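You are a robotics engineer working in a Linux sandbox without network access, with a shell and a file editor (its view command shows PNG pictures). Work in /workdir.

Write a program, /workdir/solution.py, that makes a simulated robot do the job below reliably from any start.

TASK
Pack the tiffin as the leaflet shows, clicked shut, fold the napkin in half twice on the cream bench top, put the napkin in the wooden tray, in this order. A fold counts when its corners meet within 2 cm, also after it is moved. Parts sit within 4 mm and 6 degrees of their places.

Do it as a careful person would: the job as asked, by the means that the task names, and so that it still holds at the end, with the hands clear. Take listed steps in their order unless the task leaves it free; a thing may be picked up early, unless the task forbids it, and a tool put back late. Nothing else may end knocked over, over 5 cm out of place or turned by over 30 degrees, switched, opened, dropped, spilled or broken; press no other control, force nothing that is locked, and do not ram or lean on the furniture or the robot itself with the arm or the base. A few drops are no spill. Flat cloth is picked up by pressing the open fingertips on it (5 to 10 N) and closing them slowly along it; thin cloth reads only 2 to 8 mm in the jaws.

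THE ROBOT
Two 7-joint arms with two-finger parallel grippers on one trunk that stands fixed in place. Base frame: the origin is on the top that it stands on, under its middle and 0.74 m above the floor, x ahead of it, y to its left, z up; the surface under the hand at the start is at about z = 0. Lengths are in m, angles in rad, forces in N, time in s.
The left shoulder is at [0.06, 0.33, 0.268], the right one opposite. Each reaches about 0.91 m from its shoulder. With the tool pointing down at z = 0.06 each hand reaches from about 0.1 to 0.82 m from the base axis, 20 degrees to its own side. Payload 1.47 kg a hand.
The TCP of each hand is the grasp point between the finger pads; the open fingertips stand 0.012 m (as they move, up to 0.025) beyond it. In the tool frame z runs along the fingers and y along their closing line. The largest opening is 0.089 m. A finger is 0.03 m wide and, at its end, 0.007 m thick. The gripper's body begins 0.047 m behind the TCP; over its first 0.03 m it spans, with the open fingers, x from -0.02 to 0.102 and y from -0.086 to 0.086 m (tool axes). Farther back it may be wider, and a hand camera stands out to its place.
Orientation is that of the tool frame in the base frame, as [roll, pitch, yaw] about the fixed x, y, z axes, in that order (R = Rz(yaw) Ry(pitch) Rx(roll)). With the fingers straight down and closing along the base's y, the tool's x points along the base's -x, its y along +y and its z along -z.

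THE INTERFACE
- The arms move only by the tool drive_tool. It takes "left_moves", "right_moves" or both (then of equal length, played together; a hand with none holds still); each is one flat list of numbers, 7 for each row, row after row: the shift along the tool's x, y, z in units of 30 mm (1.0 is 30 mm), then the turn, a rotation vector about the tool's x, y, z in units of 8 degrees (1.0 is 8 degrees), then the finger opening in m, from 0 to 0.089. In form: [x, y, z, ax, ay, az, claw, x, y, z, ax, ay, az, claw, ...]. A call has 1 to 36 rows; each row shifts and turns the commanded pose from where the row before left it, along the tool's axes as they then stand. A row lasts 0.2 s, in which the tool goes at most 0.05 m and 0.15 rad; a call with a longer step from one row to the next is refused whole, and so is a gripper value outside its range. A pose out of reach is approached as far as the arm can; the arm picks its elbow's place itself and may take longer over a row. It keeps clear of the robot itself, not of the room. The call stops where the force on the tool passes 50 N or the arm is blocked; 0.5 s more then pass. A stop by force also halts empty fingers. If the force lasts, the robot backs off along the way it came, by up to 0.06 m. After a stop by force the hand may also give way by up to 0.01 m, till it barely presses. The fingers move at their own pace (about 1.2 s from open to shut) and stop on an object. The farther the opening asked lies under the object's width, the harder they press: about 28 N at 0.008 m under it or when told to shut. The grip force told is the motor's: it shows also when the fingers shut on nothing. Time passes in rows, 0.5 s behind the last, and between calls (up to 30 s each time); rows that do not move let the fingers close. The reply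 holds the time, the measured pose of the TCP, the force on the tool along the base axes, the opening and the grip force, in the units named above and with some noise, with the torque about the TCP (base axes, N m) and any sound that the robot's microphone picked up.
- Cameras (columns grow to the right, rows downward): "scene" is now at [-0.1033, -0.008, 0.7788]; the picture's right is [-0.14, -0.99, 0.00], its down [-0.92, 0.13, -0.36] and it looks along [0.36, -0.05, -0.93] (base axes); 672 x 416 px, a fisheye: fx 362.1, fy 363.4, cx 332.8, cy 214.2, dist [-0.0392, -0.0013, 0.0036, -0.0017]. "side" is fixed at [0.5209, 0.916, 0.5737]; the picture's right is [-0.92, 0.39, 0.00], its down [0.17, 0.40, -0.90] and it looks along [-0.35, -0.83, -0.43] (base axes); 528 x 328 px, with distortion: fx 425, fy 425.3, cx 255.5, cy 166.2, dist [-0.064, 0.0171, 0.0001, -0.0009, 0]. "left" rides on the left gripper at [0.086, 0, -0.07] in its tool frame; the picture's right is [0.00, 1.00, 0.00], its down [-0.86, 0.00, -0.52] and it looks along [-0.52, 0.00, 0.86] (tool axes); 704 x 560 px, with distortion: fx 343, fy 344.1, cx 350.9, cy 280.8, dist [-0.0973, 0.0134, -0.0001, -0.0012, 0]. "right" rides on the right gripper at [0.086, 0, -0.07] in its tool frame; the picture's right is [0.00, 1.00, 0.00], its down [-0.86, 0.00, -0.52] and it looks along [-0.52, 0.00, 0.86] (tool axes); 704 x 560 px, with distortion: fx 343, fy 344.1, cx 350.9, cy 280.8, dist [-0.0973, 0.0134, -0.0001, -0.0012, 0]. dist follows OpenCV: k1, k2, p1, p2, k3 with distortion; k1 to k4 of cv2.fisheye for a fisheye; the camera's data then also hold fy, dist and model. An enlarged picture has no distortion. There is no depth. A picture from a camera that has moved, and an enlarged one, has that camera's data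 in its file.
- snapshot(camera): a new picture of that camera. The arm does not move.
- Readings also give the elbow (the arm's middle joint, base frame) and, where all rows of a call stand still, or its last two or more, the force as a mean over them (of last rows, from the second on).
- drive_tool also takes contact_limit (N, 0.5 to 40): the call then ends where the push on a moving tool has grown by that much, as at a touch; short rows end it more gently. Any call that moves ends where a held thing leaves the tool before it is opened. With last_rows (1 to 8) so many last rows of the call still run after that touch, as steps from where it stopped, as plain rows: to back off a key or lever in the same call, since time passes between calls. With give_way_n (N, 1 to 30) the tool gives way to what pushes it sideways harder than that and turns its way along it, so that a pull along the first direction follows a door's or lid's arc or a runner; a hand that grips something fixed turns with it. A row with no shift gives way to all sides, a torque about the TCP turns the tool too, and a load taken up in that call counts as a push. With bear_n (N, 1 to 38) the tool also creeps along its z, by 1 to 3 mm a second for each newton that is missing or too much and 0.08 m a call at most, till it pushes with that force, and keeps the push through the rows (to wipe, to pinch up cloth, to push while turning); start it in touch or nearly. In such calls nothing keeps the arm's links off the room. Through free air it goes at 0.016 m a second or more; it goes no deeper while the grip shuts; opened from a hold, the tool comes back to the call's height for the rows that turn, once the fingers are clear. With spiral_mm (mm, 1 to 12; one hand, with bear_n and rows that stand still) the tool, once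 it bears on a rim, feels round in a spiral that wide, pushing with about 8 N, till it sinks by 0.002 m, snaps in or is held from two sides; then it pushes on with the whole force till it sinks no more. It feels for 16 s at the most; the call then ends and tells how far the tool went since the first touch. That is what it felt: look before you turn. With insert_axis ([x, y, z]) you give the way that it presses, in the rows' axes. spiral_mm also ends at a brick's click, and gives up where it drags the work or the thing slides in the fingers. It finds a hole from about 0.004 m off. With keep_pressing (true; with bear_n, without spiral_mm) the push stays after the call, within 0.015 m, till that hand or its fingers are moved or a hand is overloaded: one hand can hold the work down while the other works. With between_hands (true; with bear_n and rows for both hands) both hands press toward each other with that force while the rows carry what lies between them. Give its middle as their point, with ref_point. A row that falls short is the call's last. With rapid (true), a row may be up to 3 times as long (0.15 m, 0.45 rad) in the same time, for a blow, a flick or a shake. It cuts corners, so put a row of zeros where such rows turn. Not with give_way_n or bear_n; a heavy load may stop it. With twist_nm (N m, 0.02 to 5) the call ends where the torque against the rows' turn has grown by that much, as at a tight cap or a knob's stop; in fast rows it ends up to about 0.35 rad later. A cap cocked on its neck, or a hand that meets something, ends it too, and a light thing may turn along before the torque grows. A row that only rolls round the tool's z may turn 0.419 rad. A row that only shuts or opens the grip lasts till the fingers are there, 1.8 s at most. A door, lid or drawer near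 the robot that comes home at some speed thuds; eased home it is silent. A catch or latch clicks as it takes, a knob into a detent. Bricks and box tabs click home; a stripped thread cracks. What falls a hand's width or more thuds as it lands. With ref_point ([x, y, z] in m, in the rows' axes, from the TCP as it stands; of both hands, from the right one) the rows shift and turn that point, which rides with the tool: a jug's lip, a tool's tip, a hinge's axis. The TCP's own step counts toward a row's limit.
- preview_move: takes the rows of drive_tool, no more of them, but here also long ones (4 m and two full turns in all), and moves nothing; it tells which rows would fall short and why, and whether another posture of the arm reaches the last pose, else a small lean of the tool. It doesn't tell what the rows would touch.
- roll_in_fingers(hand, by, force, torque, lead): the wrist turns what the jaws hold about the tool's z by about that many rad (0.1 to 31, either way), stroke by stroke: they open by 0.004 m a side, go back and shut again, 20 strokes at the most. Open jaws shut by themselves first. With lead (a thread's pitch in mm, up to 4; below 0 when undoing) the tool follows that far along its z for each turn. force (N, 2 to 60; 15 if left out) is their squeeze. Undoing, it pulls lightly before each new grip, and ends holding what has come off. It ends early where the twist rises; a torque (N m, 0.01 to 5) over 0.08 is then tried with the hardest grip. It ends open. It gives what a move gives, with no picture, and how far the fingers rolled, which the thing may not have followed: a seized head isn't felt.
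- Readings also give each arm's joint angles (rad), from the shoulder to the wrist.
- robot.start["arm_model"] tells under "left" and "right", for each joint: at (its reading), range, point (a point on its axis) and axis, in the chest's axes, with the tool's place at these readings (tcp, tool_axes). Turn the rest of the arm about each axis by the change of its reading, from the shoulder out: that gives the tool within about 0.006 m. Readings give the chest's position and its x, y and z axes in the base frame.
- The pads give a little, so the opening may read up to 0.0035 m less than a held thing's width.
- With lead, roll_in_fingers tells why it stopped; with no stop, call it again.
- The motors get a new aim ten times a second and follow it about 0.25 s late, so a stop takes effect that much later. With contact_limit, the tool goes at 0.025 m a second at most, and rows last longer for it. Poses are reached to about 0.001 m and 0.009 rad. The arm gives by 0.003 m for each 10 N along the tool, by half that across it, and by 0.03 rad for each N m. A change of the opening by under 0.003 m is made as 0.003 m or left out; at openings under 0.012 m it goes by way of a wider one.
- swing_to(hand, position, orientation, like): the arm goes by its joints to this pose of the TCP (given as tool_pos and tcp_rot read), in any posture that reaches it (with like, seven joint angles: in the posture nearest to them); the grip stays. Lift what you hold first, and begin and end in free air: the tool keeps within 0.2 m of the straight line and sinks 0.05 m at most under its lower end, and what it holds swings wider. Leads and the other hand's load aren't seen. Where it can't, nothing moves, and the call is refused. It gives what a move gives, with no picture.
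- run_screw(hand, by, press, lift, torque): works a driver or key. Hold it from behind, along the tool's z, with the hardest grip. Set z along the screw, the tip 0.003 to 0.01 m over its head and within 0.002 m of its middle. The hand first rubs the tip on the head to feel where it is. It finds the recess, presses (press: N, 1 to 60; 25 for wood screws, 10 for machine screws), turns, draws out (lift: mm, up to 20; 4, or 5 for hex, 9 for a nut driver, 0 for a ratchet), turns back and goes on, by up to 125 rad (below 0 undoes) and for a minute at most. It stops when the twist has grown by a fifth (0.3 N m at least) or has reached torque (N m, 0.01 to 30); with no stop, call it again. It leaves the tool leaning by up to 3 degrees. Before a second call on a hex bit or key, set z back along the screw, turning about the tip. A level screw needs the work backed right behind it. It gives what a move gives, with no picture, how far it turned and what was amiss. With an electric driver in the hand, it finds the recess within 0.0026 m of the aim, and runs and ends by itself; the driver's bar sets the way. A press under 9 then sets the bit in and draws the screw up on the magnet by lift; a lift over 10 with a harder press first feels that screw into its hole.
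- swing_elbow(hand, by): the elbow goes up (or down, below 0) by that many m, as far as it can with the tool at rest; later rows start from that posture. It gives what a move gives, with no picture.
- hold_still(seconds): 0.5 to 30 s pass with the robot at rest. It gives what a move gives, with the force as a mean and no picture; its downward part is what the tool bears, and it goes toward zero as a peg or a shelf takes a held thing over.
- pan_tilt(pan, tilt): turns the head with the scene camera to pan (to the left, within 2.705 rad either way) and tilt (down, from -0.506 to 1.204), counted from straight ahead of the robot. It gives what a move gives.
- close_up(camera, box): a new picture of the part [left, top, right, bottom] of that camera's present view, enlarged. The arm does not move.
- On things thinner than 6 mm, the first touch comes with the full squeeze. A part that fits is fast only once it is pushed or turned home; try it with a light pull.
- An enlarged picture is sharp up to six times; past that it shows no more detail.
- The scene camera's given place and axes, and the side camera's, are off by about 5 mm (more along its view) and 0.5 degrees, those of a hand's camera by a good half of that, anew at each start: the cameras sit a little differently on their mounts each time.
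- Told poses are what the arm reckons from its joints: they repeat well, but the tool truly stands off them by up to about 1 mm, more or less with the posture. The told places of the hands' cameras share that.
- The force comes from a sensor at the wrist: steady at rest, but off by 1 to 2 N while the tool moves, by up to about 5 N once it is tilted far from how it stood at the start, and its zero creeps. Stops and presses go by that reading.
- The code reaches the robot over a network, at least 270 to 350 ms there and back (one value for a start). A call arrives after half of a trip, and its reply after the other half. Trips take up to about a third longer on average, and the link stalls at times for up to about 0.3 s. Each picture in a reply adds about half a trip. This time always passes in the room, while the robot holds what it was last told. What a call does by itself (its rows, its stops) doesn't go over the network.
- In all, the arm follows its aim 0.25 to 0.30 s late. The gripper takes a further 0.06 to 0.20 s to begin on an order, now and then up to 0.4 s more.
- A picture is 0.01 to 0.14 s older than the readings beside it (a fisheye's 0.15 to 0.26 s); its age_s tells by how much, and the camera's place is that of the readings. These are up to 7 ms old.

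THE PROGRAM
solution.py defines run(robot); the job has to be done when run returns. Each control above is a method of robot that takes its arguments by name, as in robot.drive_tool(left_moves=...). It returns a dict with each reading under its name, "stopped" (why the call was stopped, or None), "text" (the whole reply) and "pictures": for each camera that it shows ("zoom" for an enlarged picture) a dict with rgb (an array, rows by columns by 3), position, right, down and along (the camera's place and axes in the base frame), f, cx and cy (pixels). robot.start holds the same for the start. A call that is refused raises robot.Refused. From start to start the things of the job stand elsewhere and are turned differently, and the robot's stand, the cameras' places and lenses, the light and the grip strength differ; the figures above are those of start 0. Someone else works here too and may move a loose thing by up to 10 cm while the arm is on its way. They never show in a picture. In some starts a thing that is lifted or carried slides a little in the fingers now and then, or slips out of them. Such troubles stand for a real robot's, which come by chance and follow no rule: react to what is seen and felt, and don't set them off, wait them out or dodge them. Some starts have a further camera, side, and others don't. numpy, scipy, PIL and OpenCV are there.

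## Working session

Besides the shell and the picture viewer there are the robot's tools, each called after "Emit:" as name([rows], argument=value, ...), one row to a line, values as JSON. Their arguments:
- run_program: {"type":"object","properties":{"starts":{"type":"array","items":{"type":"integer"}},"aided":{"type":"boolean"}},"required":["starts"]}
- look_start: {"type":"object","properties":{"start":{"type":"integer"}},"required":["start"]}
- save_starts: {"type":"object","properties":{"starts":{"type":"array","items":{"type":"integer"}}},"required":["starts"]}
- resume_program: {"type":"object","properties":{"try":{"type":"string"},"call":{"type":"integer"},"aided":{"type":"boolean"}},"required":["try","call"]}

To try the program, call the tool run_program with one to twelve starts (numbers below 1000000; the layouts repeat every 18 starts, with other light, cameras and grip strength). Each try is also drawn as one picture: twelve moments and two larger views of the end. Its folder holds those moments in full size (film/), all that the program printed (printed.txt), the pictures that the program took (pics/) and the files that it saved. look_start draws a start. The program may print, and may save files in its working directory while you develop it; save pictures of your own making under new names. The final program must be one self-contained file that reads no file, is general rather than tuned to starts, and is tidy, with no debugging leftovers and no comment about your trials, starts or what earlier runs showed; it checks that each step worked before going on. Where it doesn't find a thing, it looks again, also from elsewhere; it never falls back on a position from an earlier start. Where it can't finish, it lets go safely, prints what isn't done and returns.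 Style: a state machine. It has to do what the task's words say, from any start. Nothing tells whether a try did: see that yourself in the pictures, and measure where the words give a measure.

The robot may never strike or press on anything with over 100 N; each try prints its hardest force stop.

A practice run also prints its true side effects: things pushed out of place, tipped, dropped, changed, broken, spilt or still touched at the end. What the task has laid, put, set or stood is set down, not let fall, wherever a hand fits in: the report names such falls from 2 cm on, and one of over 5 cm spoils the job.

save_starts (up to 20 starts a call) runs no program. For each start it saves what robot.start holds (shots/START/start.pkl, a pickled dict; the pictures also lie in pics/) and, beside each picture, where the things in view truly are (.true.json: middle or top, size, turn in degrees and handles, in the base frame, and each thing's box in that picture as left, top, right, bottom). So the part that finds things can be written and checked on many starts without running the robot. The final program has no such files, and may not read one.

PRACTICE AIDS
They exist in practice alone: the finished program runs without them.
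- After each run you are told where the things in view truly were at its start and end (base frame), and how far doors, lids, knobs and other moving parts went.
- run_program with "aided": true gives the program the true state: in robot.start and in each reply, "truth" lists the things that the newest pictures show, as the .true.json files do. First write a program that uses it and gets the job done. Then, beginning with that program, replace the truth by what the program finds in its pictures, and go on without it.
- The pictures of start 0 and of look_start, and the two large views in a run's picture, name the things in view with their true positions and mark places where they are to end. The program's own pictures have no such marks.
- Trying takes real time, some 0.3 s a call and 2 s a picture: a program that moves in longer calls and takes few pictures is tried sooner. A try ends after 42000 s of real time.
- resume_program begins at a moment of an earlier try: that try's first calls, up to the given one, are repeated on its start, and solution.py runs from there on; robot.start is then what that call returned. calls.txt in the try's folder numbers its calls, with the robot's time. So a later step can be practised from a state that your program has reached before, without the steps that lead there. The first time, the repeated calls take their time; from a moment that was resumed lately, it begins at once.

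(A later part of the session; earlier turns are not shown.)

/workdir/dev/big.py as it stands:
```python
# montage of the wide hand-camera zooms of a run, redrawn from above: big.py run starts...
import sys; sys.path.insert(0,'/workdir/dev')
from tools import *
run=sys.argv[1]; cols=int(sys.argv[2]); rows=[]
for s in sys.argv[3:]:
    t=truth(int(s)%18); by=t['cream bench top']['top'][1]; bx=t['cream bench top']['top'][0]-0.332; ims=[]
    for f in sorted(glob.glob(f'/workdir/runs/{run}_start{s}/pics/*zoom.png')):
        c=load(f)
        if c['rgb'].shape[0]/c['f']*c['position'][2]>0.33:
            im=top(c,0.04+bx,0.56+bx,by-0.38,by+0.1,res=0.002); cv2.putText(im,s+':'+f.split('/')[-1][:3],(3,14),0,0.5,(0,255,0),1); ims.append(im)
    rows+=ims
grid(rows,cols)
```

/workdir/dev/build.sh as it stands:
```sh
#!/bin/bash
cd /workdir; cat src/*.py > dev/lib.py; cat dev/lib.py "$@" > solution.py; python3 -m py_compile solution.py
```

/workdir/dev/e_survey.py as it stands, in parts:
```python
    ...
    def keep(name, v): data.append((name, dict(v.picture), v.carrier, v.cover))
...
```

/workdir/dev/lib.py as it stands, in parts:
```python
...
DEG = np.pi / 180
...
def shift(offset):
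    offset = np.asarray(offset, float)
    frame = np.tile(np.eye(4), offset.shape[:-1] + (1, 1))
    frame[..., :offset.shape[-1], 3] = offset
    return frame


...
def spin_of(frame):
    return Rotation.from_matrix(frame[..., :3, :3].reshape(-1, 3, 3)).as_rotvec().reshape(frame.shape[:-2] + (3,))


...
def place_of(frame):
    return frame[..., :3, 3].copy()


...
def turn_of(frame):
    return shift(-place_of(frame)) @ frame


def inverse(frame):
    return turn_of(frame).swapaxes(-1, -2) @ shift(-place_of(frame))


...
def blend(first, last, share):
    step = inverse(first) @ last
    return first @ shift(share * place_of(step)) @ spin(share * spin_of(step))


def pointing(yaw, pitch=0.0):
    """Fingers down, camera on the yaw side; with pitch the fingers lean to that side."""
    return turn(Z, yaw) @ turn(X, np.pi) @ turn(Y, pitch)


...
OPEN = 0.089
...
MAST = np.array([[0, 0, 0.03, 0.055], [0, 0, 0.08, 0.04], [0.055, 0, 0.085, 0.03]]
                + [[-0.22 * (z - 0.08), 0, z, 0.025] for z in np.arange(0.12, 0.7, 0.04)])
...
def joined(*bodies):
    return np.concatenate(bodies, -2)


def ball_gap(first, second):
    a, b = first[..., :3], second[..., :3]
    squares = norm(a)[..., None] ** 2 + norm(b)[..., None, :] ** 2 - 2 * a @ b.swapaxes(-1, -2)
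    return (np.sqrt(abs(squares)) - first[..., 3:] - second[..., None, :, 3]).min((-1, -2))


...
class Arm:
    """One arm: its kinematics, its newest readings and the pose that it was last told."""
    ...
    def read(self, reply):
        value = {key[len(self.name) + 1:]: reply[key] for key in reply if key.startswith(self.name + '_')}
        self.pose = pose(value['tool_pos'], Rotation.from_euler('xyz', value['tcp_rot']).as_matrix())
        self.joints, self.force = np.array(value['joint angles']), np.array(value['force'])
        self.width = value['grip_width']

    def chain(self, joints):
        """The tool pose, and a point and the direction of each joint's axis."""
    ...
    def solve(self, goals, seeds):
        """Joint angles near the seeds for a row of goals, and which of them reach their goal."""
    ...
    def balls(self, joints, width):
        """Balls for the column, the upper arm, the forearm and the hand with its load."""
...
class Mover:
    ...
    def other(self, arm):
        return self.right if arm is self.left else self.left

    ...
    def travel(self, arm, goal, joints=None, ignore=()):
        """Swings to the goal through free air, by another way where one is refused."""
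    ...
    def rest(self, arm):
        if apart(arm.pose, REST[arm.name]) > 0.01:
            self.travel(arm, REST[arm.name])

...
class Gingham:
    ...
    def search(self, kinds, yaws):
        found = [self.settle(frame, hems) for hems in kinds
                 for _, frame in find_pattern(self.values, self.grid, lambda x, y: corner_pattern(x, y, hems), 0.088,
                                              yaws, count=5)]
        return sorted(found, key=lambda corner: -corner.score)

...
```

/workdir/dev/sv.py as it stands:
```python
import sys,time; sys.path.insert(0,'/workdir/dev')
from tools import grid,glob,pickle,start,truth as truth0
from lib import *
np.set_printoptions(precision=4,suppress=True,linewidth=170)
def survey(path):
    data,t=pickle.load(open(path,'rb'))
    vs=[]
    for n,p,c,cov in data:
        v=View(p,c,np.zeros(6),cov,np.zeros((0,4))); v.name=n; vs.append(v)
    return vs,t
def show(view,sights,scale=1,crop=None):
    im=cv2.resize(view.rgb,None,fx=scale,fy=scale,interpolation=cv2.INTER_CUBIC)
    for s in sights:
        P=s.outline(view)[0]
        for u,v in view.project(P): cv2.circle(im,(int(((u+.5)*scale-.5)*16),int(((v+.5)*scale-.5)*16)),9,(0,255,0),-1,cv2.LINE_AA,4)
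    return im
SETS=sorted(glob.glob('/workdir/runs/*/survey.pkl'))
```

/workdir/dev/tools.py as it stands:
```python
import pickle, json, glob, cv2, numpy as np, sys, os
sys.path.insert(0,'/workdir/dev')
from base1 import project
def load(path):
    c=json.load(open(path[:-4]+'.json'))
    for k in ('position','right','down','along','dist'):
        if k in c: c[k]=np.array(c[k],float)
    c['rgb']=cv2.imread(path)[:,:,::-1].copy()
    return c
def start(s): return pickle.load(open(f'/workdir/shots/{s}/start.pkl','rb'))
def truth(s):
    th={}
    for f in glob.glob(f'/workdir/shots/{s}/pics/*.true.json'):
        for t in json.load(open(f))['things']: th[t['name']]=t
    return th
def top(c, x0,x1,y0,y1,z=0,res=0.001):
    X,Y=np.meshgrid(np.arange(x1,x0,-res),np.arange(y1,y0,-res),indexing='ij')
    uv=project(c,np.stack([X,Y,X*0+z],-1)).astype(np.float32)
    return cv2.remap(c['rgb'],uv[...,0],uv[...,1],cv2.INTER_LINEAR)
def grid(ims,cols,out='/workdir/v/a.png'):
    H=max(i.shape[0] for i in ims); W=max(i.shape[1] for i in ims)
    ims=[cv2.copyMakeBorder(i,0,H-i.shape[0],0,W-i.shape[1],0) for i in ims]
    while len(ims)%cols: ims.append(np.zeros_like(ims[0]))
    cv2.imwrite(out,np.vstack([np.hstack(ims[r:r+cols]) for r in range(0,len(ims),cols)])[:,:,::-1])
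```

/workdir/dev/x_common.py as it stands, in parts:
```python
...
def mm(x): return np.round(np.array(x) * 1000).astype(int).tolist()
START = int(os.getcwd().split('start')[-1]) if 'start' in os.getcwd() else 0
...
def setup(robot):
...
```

Emit:
run_program(starts=[0,6,10,1,2,5,17], aided=true)

```text
start 0: the program crashed; ended at 59 s after 17 calls; force stops 0; side effects: napkin is still touched; picture: runs/023_start0/film.png
truly, at the start (base frame, m): tiffin carrier middle [0.337, -0.1, 0.077], turned -47.0 degrees; yellow tin middle [0.459, 0.267, 0.029], turned -85.0 degrees; green tin middle [0.467, 0.115, 0.029], turned -90.0 degrees; red tin middle [0.35, 0.235, 0.029], turned -90.0 degrees; pickle pot middle [0.26, 0.272, 0.022], turned -90.0 degrees; steel cover middle [0.35, 0.115, 0.022], turned -90.0 degrees; tiffin spoon middle [0.209, 0.27, 0.066], turned -90.0 degrees; salt pot middle [0.26, 0.208, 0.027], turned -90.0 degrees; pickle lid middle [0.26, 0.145, 0.016], turned 90.0 degrees; carrying handle middle [0.113, 0.155, 0.007], turned -118.0 degrees; salt lid middle [0.26, 0.077, 0.016], turned 90.0 degrees; napkin middle [0.356, -0.279, 0.014], its own corners [[0.338, -0.331, 0.001], [0.257, -0.278, 0.03], [0.316, -0.133, 0.001], [0.498, -0.3, 0.0]], 40% lying open; cream bench top top [0.332, -0.175, 0.0], turned 90.0 degrees; napkin tray top [0.311, -0.555, 0.005], turned -101.0 degrees; leaflet middle [0.589, -0.278, 0.133], turned -95.0 degrees; yellow chopping board middle [0.352, 0.175, 0.023], turned -90.0 degrees
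truly, at the end (base frame, m): tiffin carrier middle [0.337, -0.1, 0.077], turned -47.0 degrees; yellow tin middle [0.459, 0.267, 0.029], turned -85.0 degrees; green tin middle [0.467, 0.115, 0.029], turned -90.0 degrees; red tin middle [0.35, 0.235, 0.029], turned -90.0 degrees; pickle pot middle [0.26, 0.272, 0.022], turned -90.0 degrees; steel cover middle [0.35, 0.115, 0.022], turned -90.0 degrees; tiffin spoon middle [0.209, 0.27, 0.066], turned -90.0 degrees; salt pot middle [0.26, 0.208, 0.027], turned -90.0 degrees; pickle lid middle [0.26, 0.145, 0.016], turned 90.0 degrees; carrying handle middle [0.113, 0.155, 0.007], turned -118.0 degrees; salt lid middle [0.26, 0.077, 0.016], turned 90.0 degrees; napkin middle [0.266, -0.304, 0.08], its own corners [[0.445, -0.309, 0.003], [0.191, -0.151, 0.001], [0.107, -0.237, 0.169], [0.371, -0.364, 0.161]], 44% lying open; cream bench top top [0.332, -0.175, 0.0], turned 90.0 degrees; napkin tray top [0.311, -0.555, 0.005], turned -101.0 degrees; wooden tray middle [0.311, -0.555, 0.011], turned -101.0 degrees; leaflet middle [0.593, -0.278, 0.133], turned -95.0 degrees
[('ww', 0.87, 2, 8), ('ww', 0.74, 3, 11)] 0.4
31 site [320, -200] -120 (1, 1) [[319, -183], [441, -319]] 
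53 hang [0.002 0.002] True 0.1361 [[30, 2, 17], [10, 32, 27]]
Traceback (most recent call last):
  File "solution.py", line 1234, in run
    f.spread(g, cs, () if n else ['tiffin'])
    ~~~~~~~~^^^^^^^^^^^^^^^^^^^^^^^^^^^^^^^^
  File "solution.py", line 1131, in spread
    self.lay_out()
    ~~~~~~~~~~~~^^
  File "solution.py", line 1108, in lay_out
    self.move_along([HANG, *LAY[:4], (0.17, 0.03)], step=0.015)
    ~~~~~~~~~~~~~~~^^^^^^^^^^^^^^^^^^^^^^^^^^^^^^^^^^^^^^^^^^^^
  File "solution.py", line 1091, in move_along
    return self.both(self.over_site(self.site if site is None else site, self.sides, points, self.half), **options)
           ~~~~~~~~~^^^^^^^^^^^^^^^^^^^^^^^^^^^^^^^^^^^^^^^^^^^^^^^^^^^^^^^^^^^^^^^^^^^^^^^^^^^^^^^^^^^^^^^^^^^^^^^
  File "solution.py", line 1064, in both
    return self.mover.drive(dict(zip(self.mover.arms, ways)), **options)
           ~~~~~~~~~~~~~~~~^^^^^^^^^^^^^^^^^^^^^^^^^^^^^^^^^^^^^^^^^^^^^
  File "solution.py", line 718, in drive
    return self.rows({arm: [(goal, arm.opening) for goal in way[1:]] for arm, way in zip(ways, fine)}, **options)
           ~~~~~~~~~^^^^^^^^^^^^^^^^^^^^^^^^^^^^^^^^^^^^^^^^^^^^^^^^^^^^^^^^^^^^^^^^^^^^^^^^^^^^^^^^^^^^^^^^^^^^^
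  File "solution.py", line 703, in rows
    return self.judge(stopped, missed and 'bear_n' not in options, touch='contact_limit' in options)
           ~~~~~~~~~~^^^^^^^^^^^^^^^^^^^^^^^^^^^^^^^^^^^^^^^^^^^^^^^^^^^^^^^^^^^^^^^^^^^^^^^^^^^^^^^
  File "solution.py", line 712, in judge
    raise Setback(f'a move fell short ({stopped or "out of reach"})')
<run_path>.Setback: a move fell short (out of reach)

start 6: the program crashed; ended at 63 s after 16 calls; force stops 0; side effects: napkin is still touched; picture: runs/023_start6/film.png
truly, at the start (base frame, m): tiffin carrier middle [0.325, -0.078, 0.077], turned 115.0 degrees; yellow tin middle [0.459, 0.233, 0.029], turned -90.0 degrees; green tin middle [0.458, 0.113, 0.029], turned -90.0 degrees; red tin middle [0.342, 0.266, 0.029], turned 176.0 degrees; pickle pot middle [0.252, 0.271, 0.022], turned -90.0 degrees; steel cover middle [0.341, 0.114, 0.022], turned -90.0 degrees; tiffin spoon middle [0.201, 0.27, 0.066], turned -90.0 degrees; salt pot middle [0.224, 0.213, 0.027], turned 171.0 degrees; pickle lid middle [0.252, 0.144, 0.016], turned 90.0 degrees; carrying handle middle [0.146, 0.168, 0.007], turned 102.0 degrees; salt lid middle [0.251, 0.076, 0.016], turned 90.0 degrees; napkin middle [0.355, -0.281, 0.014], its own corners [[0.338, -0.331, 0.001], [0.257, -0.277, 0.03], [0.315, -0.147, 0.022], [0.478, -0.305, 0.001]], 39% lying open; cream bench top top [0.332, -0.175, 0.0], turned 90.0 degrees; napkin tray top [0.26, -0.611, 0.005], turned -93.0 degrees; yellow chopping board middle [0.344, 0.174, 0.023], turned -90.0 degrees; leaflet middle [0.577, -0.263, 0.133], turned -92.0 degrees
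truly, at the end (base frame, m): tiffin carrier middle [0.325, -0.078, 0.077], turned 115.0 degrees; yellow tin middle [0.459, 0.233, 0.029], turned -90.0 degrees; green tin middle [0.458, 0.113, 0.029], turned -90.0 degrees; red tin middle [0.342, 0.266, 0.029], turned 176.0 degrees; pickle pot middle [0.252, 0.271, 0.022], turned -90.0 degrees; steel cover middle [0.341, 0.114, 0.022], turned -90.0 degrees; tiffin spoon middle [0.201, 0.27, 0.066], turned -90.0 degrees; salt pot middle [0.224, 0.213, 0.027], turned 171.0 degrees; pickle lid middle [0.252, 0.144, 0.016], turned 90.0 degrees; carrying handle middle [0.146, 0.168, 0.007], turned 102.0 degrees; salt lid middle [0.251, 0.076, 0.016], turned 90.0 degrees; napkin middle [0.234, -0.326, 0.13], its own corners [[0.314, -0.363, 0.161], [0.264, -0.315, 0.001], [0.099, -0.271, 0.121], [0.236, -0.305, 0.032]], 14% lying open; cream bench top top [0.332, -0.175, 0.0], turned 90.0 degrees; napkin tray top [0.26, -0.611, 0.005], turned -93.0 degrees; leaflet middle [0.577, -0.263, 0.133], turned -92.0 degrees; wooden tray middle [0.26, -0.611, 0.011], turned -93.0 degrees
[('ww', 0.81, 2, 22), ('ww', 0.76, 3, 22)] 0.39
36 site [305, -196] -120 (-1, -1) [[370, -152], [294, -351]] 
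57 hang [0.003 0.003] True 0.1406 [[-6, 20, 83], [-47, -10, 29]]
Traceback (most recent call last):
  File "solution.py", line 1234, in run
    f.spread(g, cs, () if n else ['tiffin'])
    ~~~~~~~~^^^^^^^^^^^^^^^^^^^^^^^^^^^^^^^^
  File "solution.py", line 1131, in spread
    self.lay_out()
    ~~~~~~~~~~~~^^
  File "solution.py", line 1108, in lay_out
    self.move_along([HANG, *LAY[:4], (0.17, 0.03)], step=0.015)
    ~~~~~~~~~~~~~~~^^^^^^^^^^^^^^^^^^^^^^^^^^^^^^^^^^^^^^^^^^^^
  File "solution.py", line 1091, in move_along
    return self.both(self.over_site(self.site if site is None else site, self.sides, points, self.half), **options)
           ~~~~~~~~~^^^^^^^^^^^^^^^^^^^^^^^^^^^^^^^^^^^^^^^^^^^^^^^^^^^^^^^^^^^^^^^^^^^^^^^^^^^^^^^^^^^^^^^^^^^^^^^
  File "solution.py", line 1064, in both
    return self.mover.drive(dict(zip(self.mover.arms, ways)), **options)
           ~~~~~~~~~~~~~~~~^^^^^^^^^^^^^^^^^^^^^^^^^^^^^^^^^^^^^^^^^^^^^
  File "solution.py", line 718, in drive
    return self.rows({arm: [(goal, arm.opening) for goal in way[1:]] for arm, way in zip(ways, fine)}, **options)
           ~~~~~~~~~^^^^^^^^^^^^^^^^^^^^^^^^^^^^^^^^^^^^^^^^^^^^^^^^^^^^^^^^^^^^^^^^^^^^^^^^^^^^^^^^^^^^^^^^^^^^^
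  File "solution.py", line 703, in rows
    return self.judge(stopped, missed and 'bear_n' not in options, touch='contact_limit' in options)
           ~~~~~~~~~~^^^^^^^^^^^^^^^^^^^^^^^^^^^^^^^^^^^^^^^^^^^^^^^^^^^^^^^^^^^^^^^^^^^^^^^^^^^^^^^
  File "solution.py", line 712, in judge
    raise Setback(f'a move fell short ({stopped or "out of reach"})')
<run_path>.Setback: a move fell short (out of reach)

start 10: the program crashed; ended at 66 s after 19 calls; force stops 0; side effects: napkin is still touched; picture: runs/023_start10/film.png
truly, at the start (base frame, m): tiffin carrier middle [0.357, 0.013, 0.077], turned -10.0 degrees; yellow tin middle [0.46, 0.382, 0.029], turned 92.0 degrees; green tin middle [0.449, 0.24, 0.029], turned 91.0 degrees; red tin middle [0.348, 0.334, 0.029], turned -89.0 degrees; pickle pot middle [0.258, 0.37, 0.022], turned -89.0 degrees; steel cover middle [0.349, 0.214, 0.022], turned -89.0 degrees; tiffin spoon middle [0.207, 0.368, 0.066], turned -89.0 degrees; salt pot middle [0.258, 0.306, 0.027], turned -89.0 degrees; pickle lid middle [0.259, 0.243, 0.016], turned 91.0 degrees; carrying handle middle [0.129, 0.197, 0.007], turned 31.0 degrees; salt lid middle [0.217, 0.157, 0.016], turned -63.0 degrees; napkin middle [0.356, -0.18, 0.014], its own corners [[0.338, -0.231, 0.001], [0.256, -0.178, 0.03], [0.312, -0.038, 0.012], [0.507, -0.213, 0.0]], 41% lying open; cream bench top top [0.332, -0.075, 0.0], turned 90.0 degrees; napkin tray top [0.308, -0.428, 0.005], turned -84.0 degrees; leaflet middle [0.599, -0.186, 0.133], turned -89.0 degrees; yellow chopping board middle [0.351, 0.274, 0.023], turned -89.0 degrees
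truly, at the end (base frame, m): tiffin carrier middle [0.357, 0.013, 0.077], turned -10.0 degrees; yellow tin middle [0.46, 0.382, 0.029], turned 92.0 degrees; green tin middle [0.449, 0.24, 0.029], turned 91.0 degrees; red tin middle [0.348, 0.334, 0.029], turned -89.0 degrees; pickle pot middle [0.258, 0.37, 0.022], turned -89.0 degrees; steel cover middle [0.349, 0.214, 0.022], turned -89.0 degrees; tiffin spoon middle [0.207, 0.368, 0.066], turned -89.0 degrees; salt pot middle [0.258, 0.306, 0.027], turned -89.0 degrees; pickle lid middle [0.259, 0.243, 0.016], turned 91.0 degrees; carrying handle middle [0.129, 0.197, 0.007], turned 31.0 degrees; salt lid middle [0.217, 0.157, 0.016], turned -63.0 degrees; napkin middle [0.264, -0.222, 0.044], its own corners [[0.398, -0.101, 0.004], [0.103, -0.134, 0.002], [0.129, -0.227, 0.097], [0.436, -0.25, 0.111]], 49% lying open; cream bench top top [0.332, -0.075, 0.0], turned 90.0 degrees; napkin tray top [0.308, -0.428, 0.005], turned -84.0 degrees; leaflet middle [0.6, -0.186, 0.133], turned -89.0 degrees; wooden tray middle [0.308, -0.428, 0.011], turned -84.0 degrees
[('ww', 0.86, 2, 10), ('rw', 0.77, 3, 2)] 0.41
34 site [275, -103] -90 (1, 1) [[325, -114], [462, -223]] 
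57 hang [0.002 0.002] True 0.1336 [[13, 31, 28], [-28, 5, 33]]
Traceback (most recent call last):
  File "solution.py", line 1234, in run
    f.spread(g, cs, () if n else ['tiffin'])
    ~~~~~~~~^^^^^^^^^^^^^^^^^^^^^^^^^^^^^^^^
  File "solution.py", line 1131, in spread
    self.lay_out()
    ~~~~~~~~~~~~^^
  File "solution.py", line 1108, in lay_out
    self.move_along([HANG, *LAY[:4], (0.17, 0.03)], step=0.015)
    ~~~~~~~~~~~~~~~^^^^^^^^^^^^^^^^^^^^^^^^^^^^^^^^^^^^^^^^^^^^
  File "solution.py", line 1091, in move_along
    return self.both(self.over_site(self.site if site is None else site, self.sides, points, self.half), **options)
           ~~~~~~~~~^^^^^^^^^^^^^^^^^^^^^^^^^^^^^^^^^^^^^^^^^^^^^^^^^^^^^^^^^^^^^^^^^^^^^^^^^^^^^^^^^^^^^^^^^^^^^^^
  File "solution.py", line 1064, in both
    return self.mover.drive(dict(zip(self.mover.arms, ways)), **options)
           ~~~~~~~~~~~~~~~~^^^^^^^^^^^^^^^^^^^^^^^^^^^^^^^^^^^^^^^^^^^^^
  File "solution.py", line 718, in drive
    return self.rows({arm: [(goal, arm.opening) for goal in way[1:]] for arm, way in zip(ways, fine)}, **options)
           ~~~~~~~~~^^^^^^^^^^^^^^^^^^^^^^^^^^^^^^^^^^^^^^^^^^^^^^^^^^^^^^^^^^^^^^^^^^^^^^^^^^^^^^^^^^^^^^^^^^^^^
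  File "solution.py", line 703, in rows
    return self.judge(stopped, missed and 'bear_n' not in options, touch='contact_limit' in options)
           ~~~~~~~~~~^^^^^^^^^^^^^^^^^^^^^^^^^^^^^^^^^^^^^^^^^^^^^^^^^^^^^^^^^^^^^^^^^^^^^^^^^^^^^^^
  File "solution.py", line 712, in judge
    raise Setback(f'a move fell short ({stopped or "out of reach"})')
<run_path>.Setback: a move fell short (stopped in row 23 (left hand): the arm was blocked (arm near the robot's body); the commanded pose is now the measured one)

start 1: the program crashed; ended at 57 s after 18 calls; force stops 0; side effects: napkin is still touched; picture: runs/023_start1/film.png
truly, at the start (base frame, m): tiffin carrier middle [0.271, 0.029, 0.077], turned -91.0 degrees; yellow tin middle [0.462, 0.327, 0.029], turned -92.0 degrees; green tin middle [0.457, 0.207, 0.029], turned -92.0 degrees; red tin middle [0.345, 0.332, 0.029], turned -92.0 degrees; pickle pot middle [0.257, 0.372, 0.022], turned -92.0 degrees; steel cover middle [0.336, 0.185, 0.022], turned 90.0 degrees; tiffin spoon middle [0.206, 0.372, 0.066], turned -92.0 degrees; salt pot middle [0.254, 0.308, 0.027], turned -92.0 degrees; pickle lid middle [0.251, 0.245, 0.016], turned 88.0 degrees; carrying handle middle [0.156, 0.197, 0.014], turned 128.0 degrees; salt lid middle [0.249, 0.177, 0.016], turned 88.0 degrees; napkin middle [0.356, -0.18, 0.014], its own corners [[0.338, -0.231, 0.001], [0.256, -0.178, 0.03], [0.315, -0.033, 0.001], [0.505, -0.216, 0.003]], 41% lying open; cream bench top top [0.332, -0.075, 0.0], turned 90.0 degrees; napkin tray top [0.317, -0.454, 0.005], turned -84.0 degrees; leaflet middle [0.603, -0.175, 0.133], turned -87.0 degrees; yellow chopping board middle [0.345, 0.272, 0.023], turned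 -92.0 degrees
truly, at the end (base frame, m): tiffin carrier middle [0.271, 0.029, 0.077], turned -91.0 degrees; yellow tin middle [0.462, 0.327, 0.029], turned -92.0 degrees; green tin middle [0.457, 0.207, 0.029], turned -92.0 degrees; red tin middle [0.345, 0.332, 0.029], turned -92.0 degrees; pickle pot middle [0.257, 0.372, 0.022], turned -92.0 degrees; steel cover middle [0.336, 0.185, 0.022], turned 90.0 degrees; tiffin spoon middle [0.206, 0.372, 0.066], turned -92.0 degrees; salt pot middle [0.254, 0.308, 0.027], turned -92.0 degrees; pickle lid middle [0.251, 0.245, 0.016], turned 88.0 degrees; carrying handle middle [0.156, 0.197, 0.014], turned 128.0 degrees; salt lid middle [0.249, 0.177, 0.016], turned 88.0 degrees; napkin middle [0.274, -0.19, 0.078], its own corners [[0.428, -0.103, 0.003], [0.13, -0.094, 0.001], [0.133, -0.215, 0.184], [0.413, -0.222, 0.193]], 42% lying open; cream bench top top [0.332, -0.075, 0.0], turned 90.0 degrees; napkin tray top [0.317, -0.454, 0.005], turned -84.0 degrees; leaflet middle [0.606, -0.175, 0.133], turned -87.0 degrees; wooden tray middle [0.317, -0.454, 0.011], turned -84.0 degrees
[('ww', 0.87, 2, 3), ('rw', 0.8, 3, 3)] 0.41
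32 site [275, -99] -90 (1, 1) [[333, -77], [466, -223]] 
51 hang [0.002 0.002] True 0.1263 [[16, 3, 19], [-13, 1, 10]]
Traceback (most recent call last):
  File "solution.py", line 1234, in run
    f.spread(g, cs, () if n else ['tiffin'])
    ~~~~~~~~^^^^^^^^^^^^^^^^^^^^^^^^^^^^^^^^
  File "solution.py", line 1131, in spread
    self.lay_out()
    ~~~~~~~~~~~~^^
  File "solution.py", line 1108, in lay_out
    self.move_along([HANG, *LAY[:4], (0.17, 0.03)], step=0.015)
    ~~~~~~~~~~~~~~~^^^^^^^^^^^^^^^^^^^^^^^^^^^^^^^^^^^^^^^^^^^^
  File "solution.py", line 1091, in move_along
    return self.both(self.over_site(self.site if site is None else site, self.sides, points, self.half), **options)
           ~~~~~~~~~^^^^^^^^^^^^^^^^^^^^^^^^^^^^^^^^^^^^^^^^^^^^^^^^^^^^^^^^^^^^^^^^^^^^^^^^^^^^^^^^^^^^^^^^^^^^^^^
  File "solution.py", line 1064, in both
    return self.mover.drive(dict(zip(self.mover.arms, ways)), **options)
           ~~~~~~~~~~~~~~~~^^^^^^^^^^^^^^^^^^^^^^^^^^^^^^^^^^^^^^^^^^^^^
  File "solution.py", line 718, in drive
    return self.rows({arm: [(goal, arm.opening) for goal in way[1:]] for arm, way in zip(ways, fine)}, **options)
           ~~~~~~~~~^^^^^^^^^^^^^^^^^^^^^^^^^^^^^^^^^^^^^^^^^^^^^^^^^^^^^^^^^^^^^^^^^^^^^^^^^^^^^^^^^^^^^^^^^^^^^
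  File "solution.py", line 703, in rows
    return self.judge(stopped, missed and 'bear_n' not in options, touch='contact_limit' in options)
           ~~~~~~~~~~^^^^^^^^^^^^^^^^^^^^^^^^^^^^^^^^^^^^^^^^^^^^^^^^^^^^^^^^^^^^^^^^^^^^^^^^^^^^^^^
  File "solution.py", line 712, in judge
    raise Setback(f'a move fell short ({stopped or "out of reach"})')
<run_path>.Setback: a move fell short (out of reach)

start 2: the program ran to its end; ended at 266 s after 85 calls; force stops 0; side effects: none; picture: runs/023_start2/film.png
truly, at the start (base frame, m): tiffin carrier middle [0.328, 0.181, 0.077], turned -31.0 degrees; yellow tin middle [0.467, 0.535, 0.029], turned -90.0 degrees; green tin middle [0.467, 0.415, 0.029], turned -90.0 degrees; red tin middle [0.35, 0.535, 0.029], turned -90.0 degrees; pickle pot middle [0.26, 0.572, 0.022], turned -90.0 degrees; steel cover middle [0.35, 0.415, 0.022], turned -90.0 degrees; tiffin spoon middle [0.209, 0.57, 0.066], turned -90.0 degrees; salt pot middle [0.26, 0.508, 0.027], turned -90.0 degrees; pickle lid middle [0.26, 0.445, 0.016], turned 90.0 degrees; carrying handle middle [0.17, 0.498, 0.015], turned 160.0 degrees; salt lid middle [0.26, 0.377, 0.016], turned 90.0 degrees; napkin middle [0.355, 0.018, 0.015], its own corners [[0.338, -0.031, 0.001], [0.257, 0.022, 0.03], [0.317, 0.166, 0.009], [0.483, -0.006, 0.001]], 41% lying open; cream bench top top [0.332, 0.125, 0.0], turned 90.0 degrees; napkin tray top [0.319, -0.227, 0.005], turned -88.0 degrees; leaflet middle [0.598, 0.008, 0.133], turned -87.0 degrees; red tape gun middle [0.241, 0.939, 0.029], turned 10.0 degrees
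truly, at the end (base frame, m): tiffin carrier middle [0.328, 0.181, 0.077], turned -31.0 degrees; yellow tin middle [0.467, 0.535, 0.029], turned -90.0 degrees; green tin middle [0.467, 0.415, 0.029], turned -90.0 degrees; red tin middle [0.35, 0.535, 0.029], turned -90.0 degrees; pickle pot middle [0.26, 0.572, 0.022], turned -90.0 degrees; steel cover middle [0.35, 0.415, 0.022], turned -90.0 degrees; tiffin spoon middle [0.209, 0.57, 0.066], turned -90.0 degrees; salt pot middle [0.26, 0.508, 0.027], turned -90.0 degrees; pickle lid middle [0.26, 0.445, 0.016], turned 90.0 degrees; carrying handle middle [0.17, 0.498, 0.015], turned 160.0 degrees; salt lid middle [0.26, 0.377, 0.016], turned 90.0 degrees; napkin middle [0.297, -0.08, 0.012], its own corners [[0.481, -0.104, 0.022], [0.269, -0.084, 0.003], [0.135, -0.069, 0.001], [0.362, -0.083, 0.002]], 20% lying open; cream bench top top [0.332, 0.125, 0.0], turned 90.0 degrees; napkin tray top [0.319, -0.227, 0.005], turned -88.0 degrees; leaflet middle [0.604, 0.008, 0.133], turned -87.0 degrees
[('ww', 0.86, 2, 8), ('ww', 0.74, 3, 22)] 0.41
29 site [290, 83] -90 (-1, -1) [[316, 100], [461, -14]] 
48 hang [0.002 0.006] True 0.1238 [[-26, -28, 18], [25, -7, 14]]
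[('rr', 0.88, 0, 4)] 0.59
82 site [290, 83] -90 (-1, -1) [[148, -1], [393, 65]] 
99 hang [0.003 0.002] True 0.135 [[24, 0, 23], [14, 1, 24]]
[('ww', 0.8, 2, 9), ('wr', 0.79, 0, 78), ('rr', 0.76, 3, 26)] 0.65
131 site [290, 83] -90 (-1, -1) [[126, 21], [376, 47]] 
146 hang [0.002 0.003] True 0.1312 [[-38, -2, 20], [-4, 1, 27]]
[('rr', 0.8, 0, 7), ('ww', 0.78, 2, 80)] 0.6
180 site [290, 83] -90 (-1, -1) [[164, -116], [444, 31]] 
198 hang [0.003 0.003] False 0.146 [[8, -26, 89], [15, 1, 8]]
[] 0.24
234 site [290, 83] -90 (-1, -1) [[135, -96], [396, -82]] 
254 hang [0.003 0.004] False 0.1445 [[-2, -20, 73], [50, 27, 55]]

start 5: the program crashed; ended at 143 s after 42 calls; force stops 0; side effects: napkin is still touched; picture: runs/023_start5/film.png
truly, at the start (base frame, m): tiffin carrier middle [0.271, 0.188, 0.077], turned -104.0 degrees; yellow tin middle [0.459, 0.515, 0.029], turned -94.0 degrees; green tin middle [0.451, 0.395, 0.029], turned -94.0 degrees; red tin middle [0.343, 0.523, 0.029], turned -94.0 degrees; pickle pot middle [0.255, 0.566, 0.022], turned -94.0 degrees; steel cover middle [0.334, 0.403, 0.022], turned -94.0 degrees; tiffin spoon middle [0.204, 0.568, 0.066], turned -94.0 degrees; salt pot middle [0.251, 0.502, 0.027], turned -94.0 degrees; pickle lid middle [0.246, 0.44, 0.016], turned 86.0 degrees; carrying handle middle [0.153, 0.507, 0.014], turned 143.0 degrees; salt lid middle [0.242, 0.372, 0.016], turned 86.0 degrees; napkin middle [0.356, 0.021, 0.014], its own corners [[0.338, -0.031, 0.001], [0.256, 0.022, 0.03], [0.314, 0.165, 0.01], [0.506, -0.016, 0.003]], 42% lying open; cream bench top top [0.332, 0.125, 0.0], turned 90.0 degrees; napkin tray top [0.326, -0.224, 0.005], turned -88.0 degrees; leaflet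 middle [0.615, 0.078, 0.133], turned -91.0 degrees; red tape gun middle [0.241, 0.939, 0.029], turned 10.0 degrees
truly, at the end (base frame, m): tiffin carrier middle [0.271, 0.188, 0.077], turned -104.0 degrees; yellow tin middle [0.459, 0.515, 0.029], turned -94.0 degrees; green tin middle [0.451, 0.395, 0.029], turned -94.0 degrees; red tin middle [0.343, 0.523, 0.029], turned -94.0 degrees; pickle pot middle [0.255, 0.566, 0.022], turned -94.0 degrees; steel cover middle [0.334, 0.403, 0.022], turned -94.0 degrees; tiffin spoon middle [0.204, 0.568, 0.066], turned -94.0 degrees; salt pot middle [0.251, 0.502, 0.027], turned -94.0 degrees; pickle lid middle [0.246, 0.44, 0.016], turned 86.0 degrees; carrying handle middle [0.153, 0.507, 0.014], turned 143.0 degrees; salt lid middle [0.242, 0.372, 0.016], turned 86.0 degrees; napkin middle [0.317, -0.092, 0.016], its own corners [[0.443, -0.11, 0.001], [0.337, -0.033, 0.001], [0.138, -0.085, 0.033], [0.333, -0.092, 0.007]], 24% lying open; cream bench top top [0.332, 0.125, 0.0], turned 90.0 degrees; napkin tray top [0.327, -0.226, 0.005], turned -88.0 degrees; wooden tray middle [0.327, -0.226, 0.011], turned -88.0 degrees; leaflet middle [0.615, 0.078, 0.133], turned -91.0 degrees
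[('ww', 0.84, 2, 8), ('rw', 0.77, 3, 1)] 0.42
30 site [290, 86] -100 (1, -1) [[339, 126], [459, -12]] 
50 hang [0.002 0.002] True 0.12 [[41, 8, 19], [15, -7, 35]]
[('rr', 0.72, 0, 30)] 0.5
87 site [305, 71] -90 (-1, -1) [[167, -77], [352, 42]] 
104 hang [0.003 0.003] True 0.1301 [[-47, 3, -7], [15, 4, 51]]
[] 0.25
140 site [290, 86] -100 (1, 1) [[198, -105], [445, -105]] 
Traceback (most recent call last):
  File "solution.py", line 1234, in run
    f.spread(g, cs, () if n else ['tiffin'])
    ~~~~~~~~^^^^^^^^^^^^^^^^^^^^^^^^^^^^^^^^
  File "solution.py", line 1130, in spread
    self.hang(pins[:, self.reach_for(pins, merits, 0.04, ignore)], 0.04)
    ~~~~~~~~~^^^^^^^^^^^^^^^^^^^^^^^^^^^^^^^^^^^^^^^^^^^^^^^^^^^^^^^^^^^
  File "solution.py", line 1095, in hang
    thickness = self.pinch(dict(zip(self.mover.arms, zip(pins, self.sides))), width)
  File "solution.py", line 1012, in pinch
    self.mover.drive({arm: [jaws(*hold, width, height, roll) for height in (0.03, 0.006)]
    ~~~~~~~~~~~~~~~~^^^^^^^^^^^^^^^^^^^^^^^^^^^^^^^^^^^^^^^^^^^^^^^^^^^^^^^^^^^^^^^^^^^^^
  File "solution.py", line 718, in drive
    return self.rows({arm: [(goal, arm.opening) for goal in way[1:]] for arm, way in zip(ways, fine)}, **options)
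           ~~~~~~~~~^^^^^^^^^^^^^^^^^^^^^^^^^^^^^^^^^^^^^^^^^^^^^^^^^^^^^^^^^^^^^^^^^^^^^^^^^^^^^^^^^^^^^^^^^^^^^
  File "solution.py", line 703, in rows
    return self.judge(stopped, missed and 'bear_n' not in options, touch='contact_limit' in options)
           ~~~~~~~~~~^^^^^^^^^^^^^^^^^^^^^^^^^^^^^^^^^^^^^^^^^^^^^^^^^^^^^^^^^^^^^^^^^^^^^^^^^^^^^^^
  File "solution.py", line 712, in judge
    raise Setback(f'a move fell short ({stopped or "out of reach"})')
<run_path>.Setback: a move fell short (out of reach)

start 17: the program ran to its end; ended at 167 s after 67 calls; force stops 0; side effects: none; picture: runs/023_start17/film.png
truly, at the start (base frame, m): tiffin carrier middle [0.309, 0.25, 0.077], turned -102.0 degrees; yellow tin middle [0.417, 0.585, 0.029], turned -90.0 degrees; green tin middle [0.417, 0.465, 0.029], turned -90.0 degrees; red tin middle [0.307, 0.613, 0.029], turned 103.0 degrees; pickle pot middle [0.21, 0.622, 0.022], turned -90.0 degrees; steel cover middle [0.307, 0.505, 0.022], turned -91.0 degrees; tiffin spoon middle [0.159, 0.62, 0.066], turned -90.0 degrees; salt pot middle [0.206, 0.509, 0.027], turned -4.0 degrees; pickle lid middle [0.295, 0.403, 0.016], turned 152.0 degrees; carrying handle middle [0.098, 0.454, 0.012], turned -44.0 degrees; salt lid middle [0.21, 0.427, 0.016], turned 90.0 degrees; napkin middle [0.306, 0.07, 0.015], its own corners [[0.288, 0.019, 0.001], [0.206, 0.072, 0.03], [0.262, 0.203, 0.031], [0.458, 0.036, 0.003]], 39% lying open; cream bench top top [0.282, 0.175, 0.0], turned 90.0 degrees; napkin tray top [0.264, -0.183, 0.005], turned -85.0 degrees; leaflet middle [0.555, 0.062, 0.133], turned -91.0 degrees; wooden tray middle [0.264, -0.183, 0.011], turned -85.0 degrees
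truly, at the end (base frame, m): tiffin carrier middle [0.309, 0.25, 0.077], turned -102.0 degrees; yellow tin middle [0.417, 0.585, 0.029], turned -90.0 degrees; green tin middle [0.417, 0.465, 0.029], turned -90.0 degrees; red tin middle [0.307, 0.613, 0.029], turned 103.0 degrees; pickle pot middle [0.21, 0.622, 0.022], turned -90.0 degrees; steel cover middle [0.307, 0.505, 0.022], turned -91.0 degrees; tiffin spoon middle [0.159, 0.62, 0.066], turned -90.0 degrees; salt pot middle [0.206, 0.509, 0.027], turned -4.0 degrees; pickle lid middle [0.295, 0.403, 0.016], turned 152.0 degrees; carrying handle middle [0.098, 0.454, 0.012], turned -44.0 degrees; salt lid middle [0.21, 0.427, 0.016], turned 90.0 degrees; napkin middle [0.386, 0.077, 0.005], its own corners [[0.455, 0.146, 0.002], [0.381, 0.142, 0.006], [0.38, 0.14, 0.005], [0.456, 0.152, 0.001]], 25% lying open; cream bench top top [0.282, 0.175, 0.0], turned 90.0 degrees; napkin tray top [0.264, -0.183, 0.005], turned -85.0 degrees; leaflet middle [0.555, 0.062, 0.133], turned -91.0 degrees; wooden tray middle [0.264, -0.183, 0.011], turned -85.0 degrees
[('rw', 0.81, 3, 3), ('rw', 0.73, 2, 32)] 0.39
32 site [275, 127] -90 (1, 1) [[277, 160], [414, 24]] 
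52 hang [0.002 0.002] True 0.1326 [[4, 1, -12], [-22, 3, 32]]
[('rw', 0.87, 1, 3), ('rr', 0.87, 0, 4)] 0.55
88 site [275, 127] -90 (1, 1) [[156, 69], [413, 59]] 
88 held [0.87, 0.88] 299 
107 hang [0.002 0.002] True 0.1348 [[18, 5, 37], [-22, 10, 25]]
113 under [0.78, 0.79] 303 [-9, -5, 0] [[121, 156, 103], [124, -144, 89], [-3, -147, 1], [1, 153, 1]]
118 back [[24, 153, 14], [26, -148, 3], [-3, -147, 1], [-1, 153, 1]]
127 done [[-3, 150, 2], [-19, -147, 2], [-24, -148, 1], [-7, 153, 1]]
151 end right -1 1 [0.003] 
158 over [[-4, 159, 2], [-5, 88, 13], [0, 88, 5], [-9, 160, 1]]
164 done2 [[-8, 185, 2], [-5, 111, 6], [-3, 110, 5], [-14, 186, 1]]
spread 77
```

```bash
cd /workdir
python3 dev/big.py 023 6 2 5 17; grep -n "" runs/023_start17/calls.txt | sed -n '40,70p' | cut -c1-90 | tr '\n' ';'
```

```text
40:40 112.9 s drive_tool;41:41 113.2 s close_up;42:42 114.1 s close_up;43:43 115.0 s snapshot;44:44 118.0 s drive_tool;45:45 118.3 s snapshot;46:46 120.4 s drive_tool;47:47 123.2 s drive_tool;48:48 124.9 s drive_tool;49:49 127.2 s drive_tool;50:50 127.5 s snapshot;51:51 129.0 s drive_tool;52:52 132.4 s swing_to;53:53 134.3 s drive_tool;54:54 136.0 s swing_to;55:55 136.4 s close_up;56:56 143.4 s swing_to;57:57 145.7 s drive_tool;58:58 149.0 s drive_tool;59:59 151.1 s drive_tool;60:60 157.9 s drive_tool;61:61 158.3 s snapshot;62:62 159.5 s drive_tool;63:63 162.4 s drive_tool;64:64 164.0 s drive_tool;65:65 164.4 s snapshot;66:66 166.1 s swing_to;67:67 166.5 s close_up;
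```

View /workdir/v/a.png

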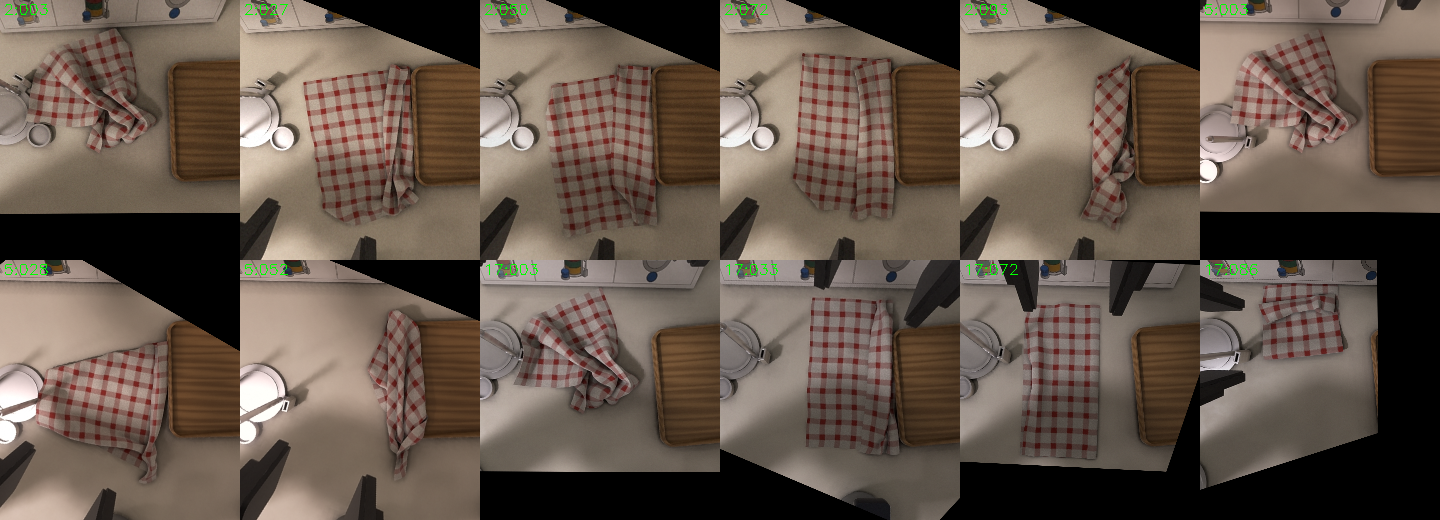

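```bash
cd /workdir; cat > dev/e_keep.py <<'EOF'
import pickle
def run(robot):
    m, s, e, f = setup(robot)
    rng = np.random.default_rng(START); data = []
    for arm, sg in ((m.left, 1), (m.right, -1)):
        m.rest(m.other(arm))
        for n in range(14):
            try: m.travel(arm, shift((rng.uniform(.22, .35), sg * rng.uniform(-.1, .3), rng.uniform(.25, .32))) @ pointing(rng.uniform(-3, 3), rng.uniform(-.3, .3)))
            except Setback as x: continue
            for k in range(16):
                to = (rng.uniform(-.02, .14), sg * rng.uniform(-.3, .4), rng.uniform(.03, .3))
                goal = shift(to) @ turn_of(arm.aim)
                goals = np.array([blend(arm.aim, goal, a) for a in np.linspace(0, 1, 37)]); steps = inverse(goals[:-1]) @ goals[1:]
                r = robot.preview_move(**{arm.name + '_moves': np.c_[place_of(steps) / 0.03, spin_of(steps) / (8 * DEG), [arm.opening] * 36].ravel().tolist()})
                data.append((arm.name, arm.joints, m.other(arm).joints, goals, r['text']))
        m.rest(arm)
    pickle.dump(data, open('keep.pkl', 'wb'))
    print(len(data)); print(data[0][-1][:500])
EOF
dev/build.sh dev/x_common.py dev/e_keep.py
```

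```text
(no output)
```

Emit:
run_program(starts=[1], aided=true)

```text
start 1: the program ran to its end; ended at 281 s after 462 calls; force stops 0; side effects: none; picture: runs/024_start1/film.png
truly, at the start (base frame, m): tiffin carrier middle [0.271, 0.029, 0.077], turned -91.0 degrees; yellow tin middle [0.462, 0.327, 0.029], turned -92.0 degrees; green tin middle [0.457, 0.207, 0.029], turned -92.0 degrees; red tin middle [0.345, 0.332, 0.029], turned -92.0 degrees; pickle pot middle [0.257, 0.372, 0.022], turned -92.0 degrees; steel cover middle [0.336, 0.185, 0.022], turned 90.0 degrees; tiffin spoon middle [0.206, 0.372, 0.066], turned -92.0 degrees; salt pot middle [0.254, 0.308, 0.027], turned -92.0 degrees; pickle lid middle [0.251, 0.245, 0.016], turned 88.0 degrees; carrying handle middle [0.156, 0.197, 0.014], turned 128.0 degrees; salt lid middle [0.249, 0.177, 0.016], turned 88.0 degrees; napkin middle [0.356, -0.18, 0.014], its own corners [[0.338, -0.231, 0.001], [0.256, -0.178, 0.03], [0.315, -0.033, 0.001], [0.505, -0.216, 0.003]], 41% lying open; cream bench top top [0.332, -0.075, 0.0], turned 90.0 degrees; napkin tray top [0.317, -0.454, 0.005], turned -84.0 degrees; leaflet middle [0.603, -0.175, 0.133], turned -87.0 degrees; yellow chopping board middle [0.345, 0.272, 0.023], turned -92.0 degrees
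truly, at the end (base frame, m): tiffin carrier middle [0.271, 0.029, 0.077], turned -91.0 degrees; yellow tin middle [0.462, 0.327, 0.029], turned -92.0 degrees; green tin middle [0.457, 0.207, 0.029], turned -92.0 degrees; red tin middle [0.345, 0.332, 0.029], turned -92.0 degrees; pickle pot middle [0.257, 0.372, 0.022], turned -92.0 degrees; steel cover middle [0.336, 0.185, 0.022], turned 90.0 degrees; tiffin spoon middle [0.206, 0.372, 0.066], turned -92.0 degrees; salt pot middle [0.254, 0.308, 0.027], turned -92.0 degrees; pickle lid middle [0.251, 0.245, 0.016], turned 88.0 degrees; carrying handle middle [0.156, 0.197, 0.014], turned 128.0 degrees; salt lid middle [0.249, 0.177, 0.016], turned 88.0 degrees; napkin middle [0.356, -0.18, 0.014], its own corners [[0.338, -0.231, 0.001], [0.256, -0.178, 0.03], [0.315, -0.033, 0.001], [0.505, -0.216, 0.003]], 41% lying open; cream bench top top [0.332, -0.075, 0.0], turned 90.0 degrees; napkin tray top [0.317, -0.454, 0.005], turned -84.0 degrees; wooden tray middle [0.317, -0.454, 0.011], turned -84.0 degrees; yellow chopping board middle [0.345, 0.272, 0.023], turned -92.0 degrees
432
left hand would fall short: row 10, 11, 12, 13, 14, 15, 16, 17, 18, 19, 20, 21, 22, 23, 24, 25, 26, 27, 28, 29, 30, 31, 32, 33, 34, 35, 36 (row 10: the arm would meet the robot's body; short by 0.005 m and 0.0 rad; no clear posture reaches the last pose from here)
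```

```bash
cd /workdir/dev; cat > t13.py <<'EOF'
from sv import *
import re, collections
exec(open('x_common.py').read())
D=pickle.load(open('/workdir/runs/024_start1/keep.pkl','rb')); A={n:Arm(n,start(1)) for n in ('left','right')}
print(collections.Counter(re.sub(r'[\d.]+','',(re.search(r'\(row \d+: ([^;]*)',d[-1]) or [0,'ok'])[1]) for d in D))
free,bound=[],[]
for name,j,oj,goals,text in D:
    arm=A[name]; mt=re.search(r'\(row (\d+): ([^;]*)',text); n=int(mt[1]) if mt else 37
    js=[j]
    for g in goals[1:n+1]: js.append(arm.solve(g[None],js[-1][None])[0][0])
    free+= [(name,x) for x in js[max(0,n-6):n]]
    if mt and 'body' in mt[2]: bound.append((name,js[n],js[n-1]))
pickle.dump((free,bound),open('/tmp/kb.pkl','wb'))
rows=[]
for name,j,_ in bound:
    arm=A[name]; col,up,fore,hand=arm.balls(j,OPEN); tool,p,ax=arm.chain(j)
    rows.append([ball_gap(up,MAST),ball_gap(fore,MAST),ball_gap(hand,MAST),ball_gap(hand,joined(col,up)),ball_gap(fore,col),*p[5],*place_of(tool)])
R=np.array(rows); g=R[:,:5]; print(len(R))
for k,nm in enumerate(['up-mast','fore-mast','hand-mast','hand-own','fore-col']):
    s=g.argmin(1)==k; print(nm,s.sum(),mm(np.percentile(g[s,k],[0,10,50,90,100])) if s.any() else '')
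print(mm(R[np.argsort(-g.min(1))[:12]]))
EOF
python3 t13.py
```

```text
Counter({"the arm would meet the robot's body": 174, 'ok': 160, 'the arm would meet the other arm': 78, 'joint ,  at its end ( is at the shoulder)': 19, 'joint , ,  at its end ( is at the shoulder)': 1})
174
up-mast 0 
fore-mast 11 [-60, -46, -39, -10, 86]
hand-mast 39 [-29, -17, -10, -6, -1]
hand-own 120 [-32, -19, 7, 19, 45]
fore-col 4 [-12, -6, 13, 34, 41]
[[180, 86, 125, 305, 255, 129, 79, 371, 149, 161, 128], [244, 204, 131, 45, 46, 66, 276, 422, 136, 124, 225], [264, 156, 60, 77, 41, 44, 230, 397, 90, 72, 198], [280, 193, 98, 28, 53, 67, 257, 414, 105, 145, 184], [258, 181, 78, 27, 35, 15, 265, 411, 66, 110, 211], [209, 205, 179, 27, 48, 96, 267, 414, 162, 197, 175], [246, 243, 190, 22, 54, 112, -298, 423, 201, -193, 204], [276, 233, 173, 21, 116, 48, 301, 504, 117, 222, 268], [220, 251, 252, 20, 115, 133, -288, 489, 198, -295, 239], [165, 265, 277, 20, 153, 129, 336, 530, 159, 312, 274], [266, 226, 201, 20, 135, 83, -280, 517, 134, -225, 269], [279, 214, 153, 20, 55, 60, 282, 433, 126, 202, 196]]
```

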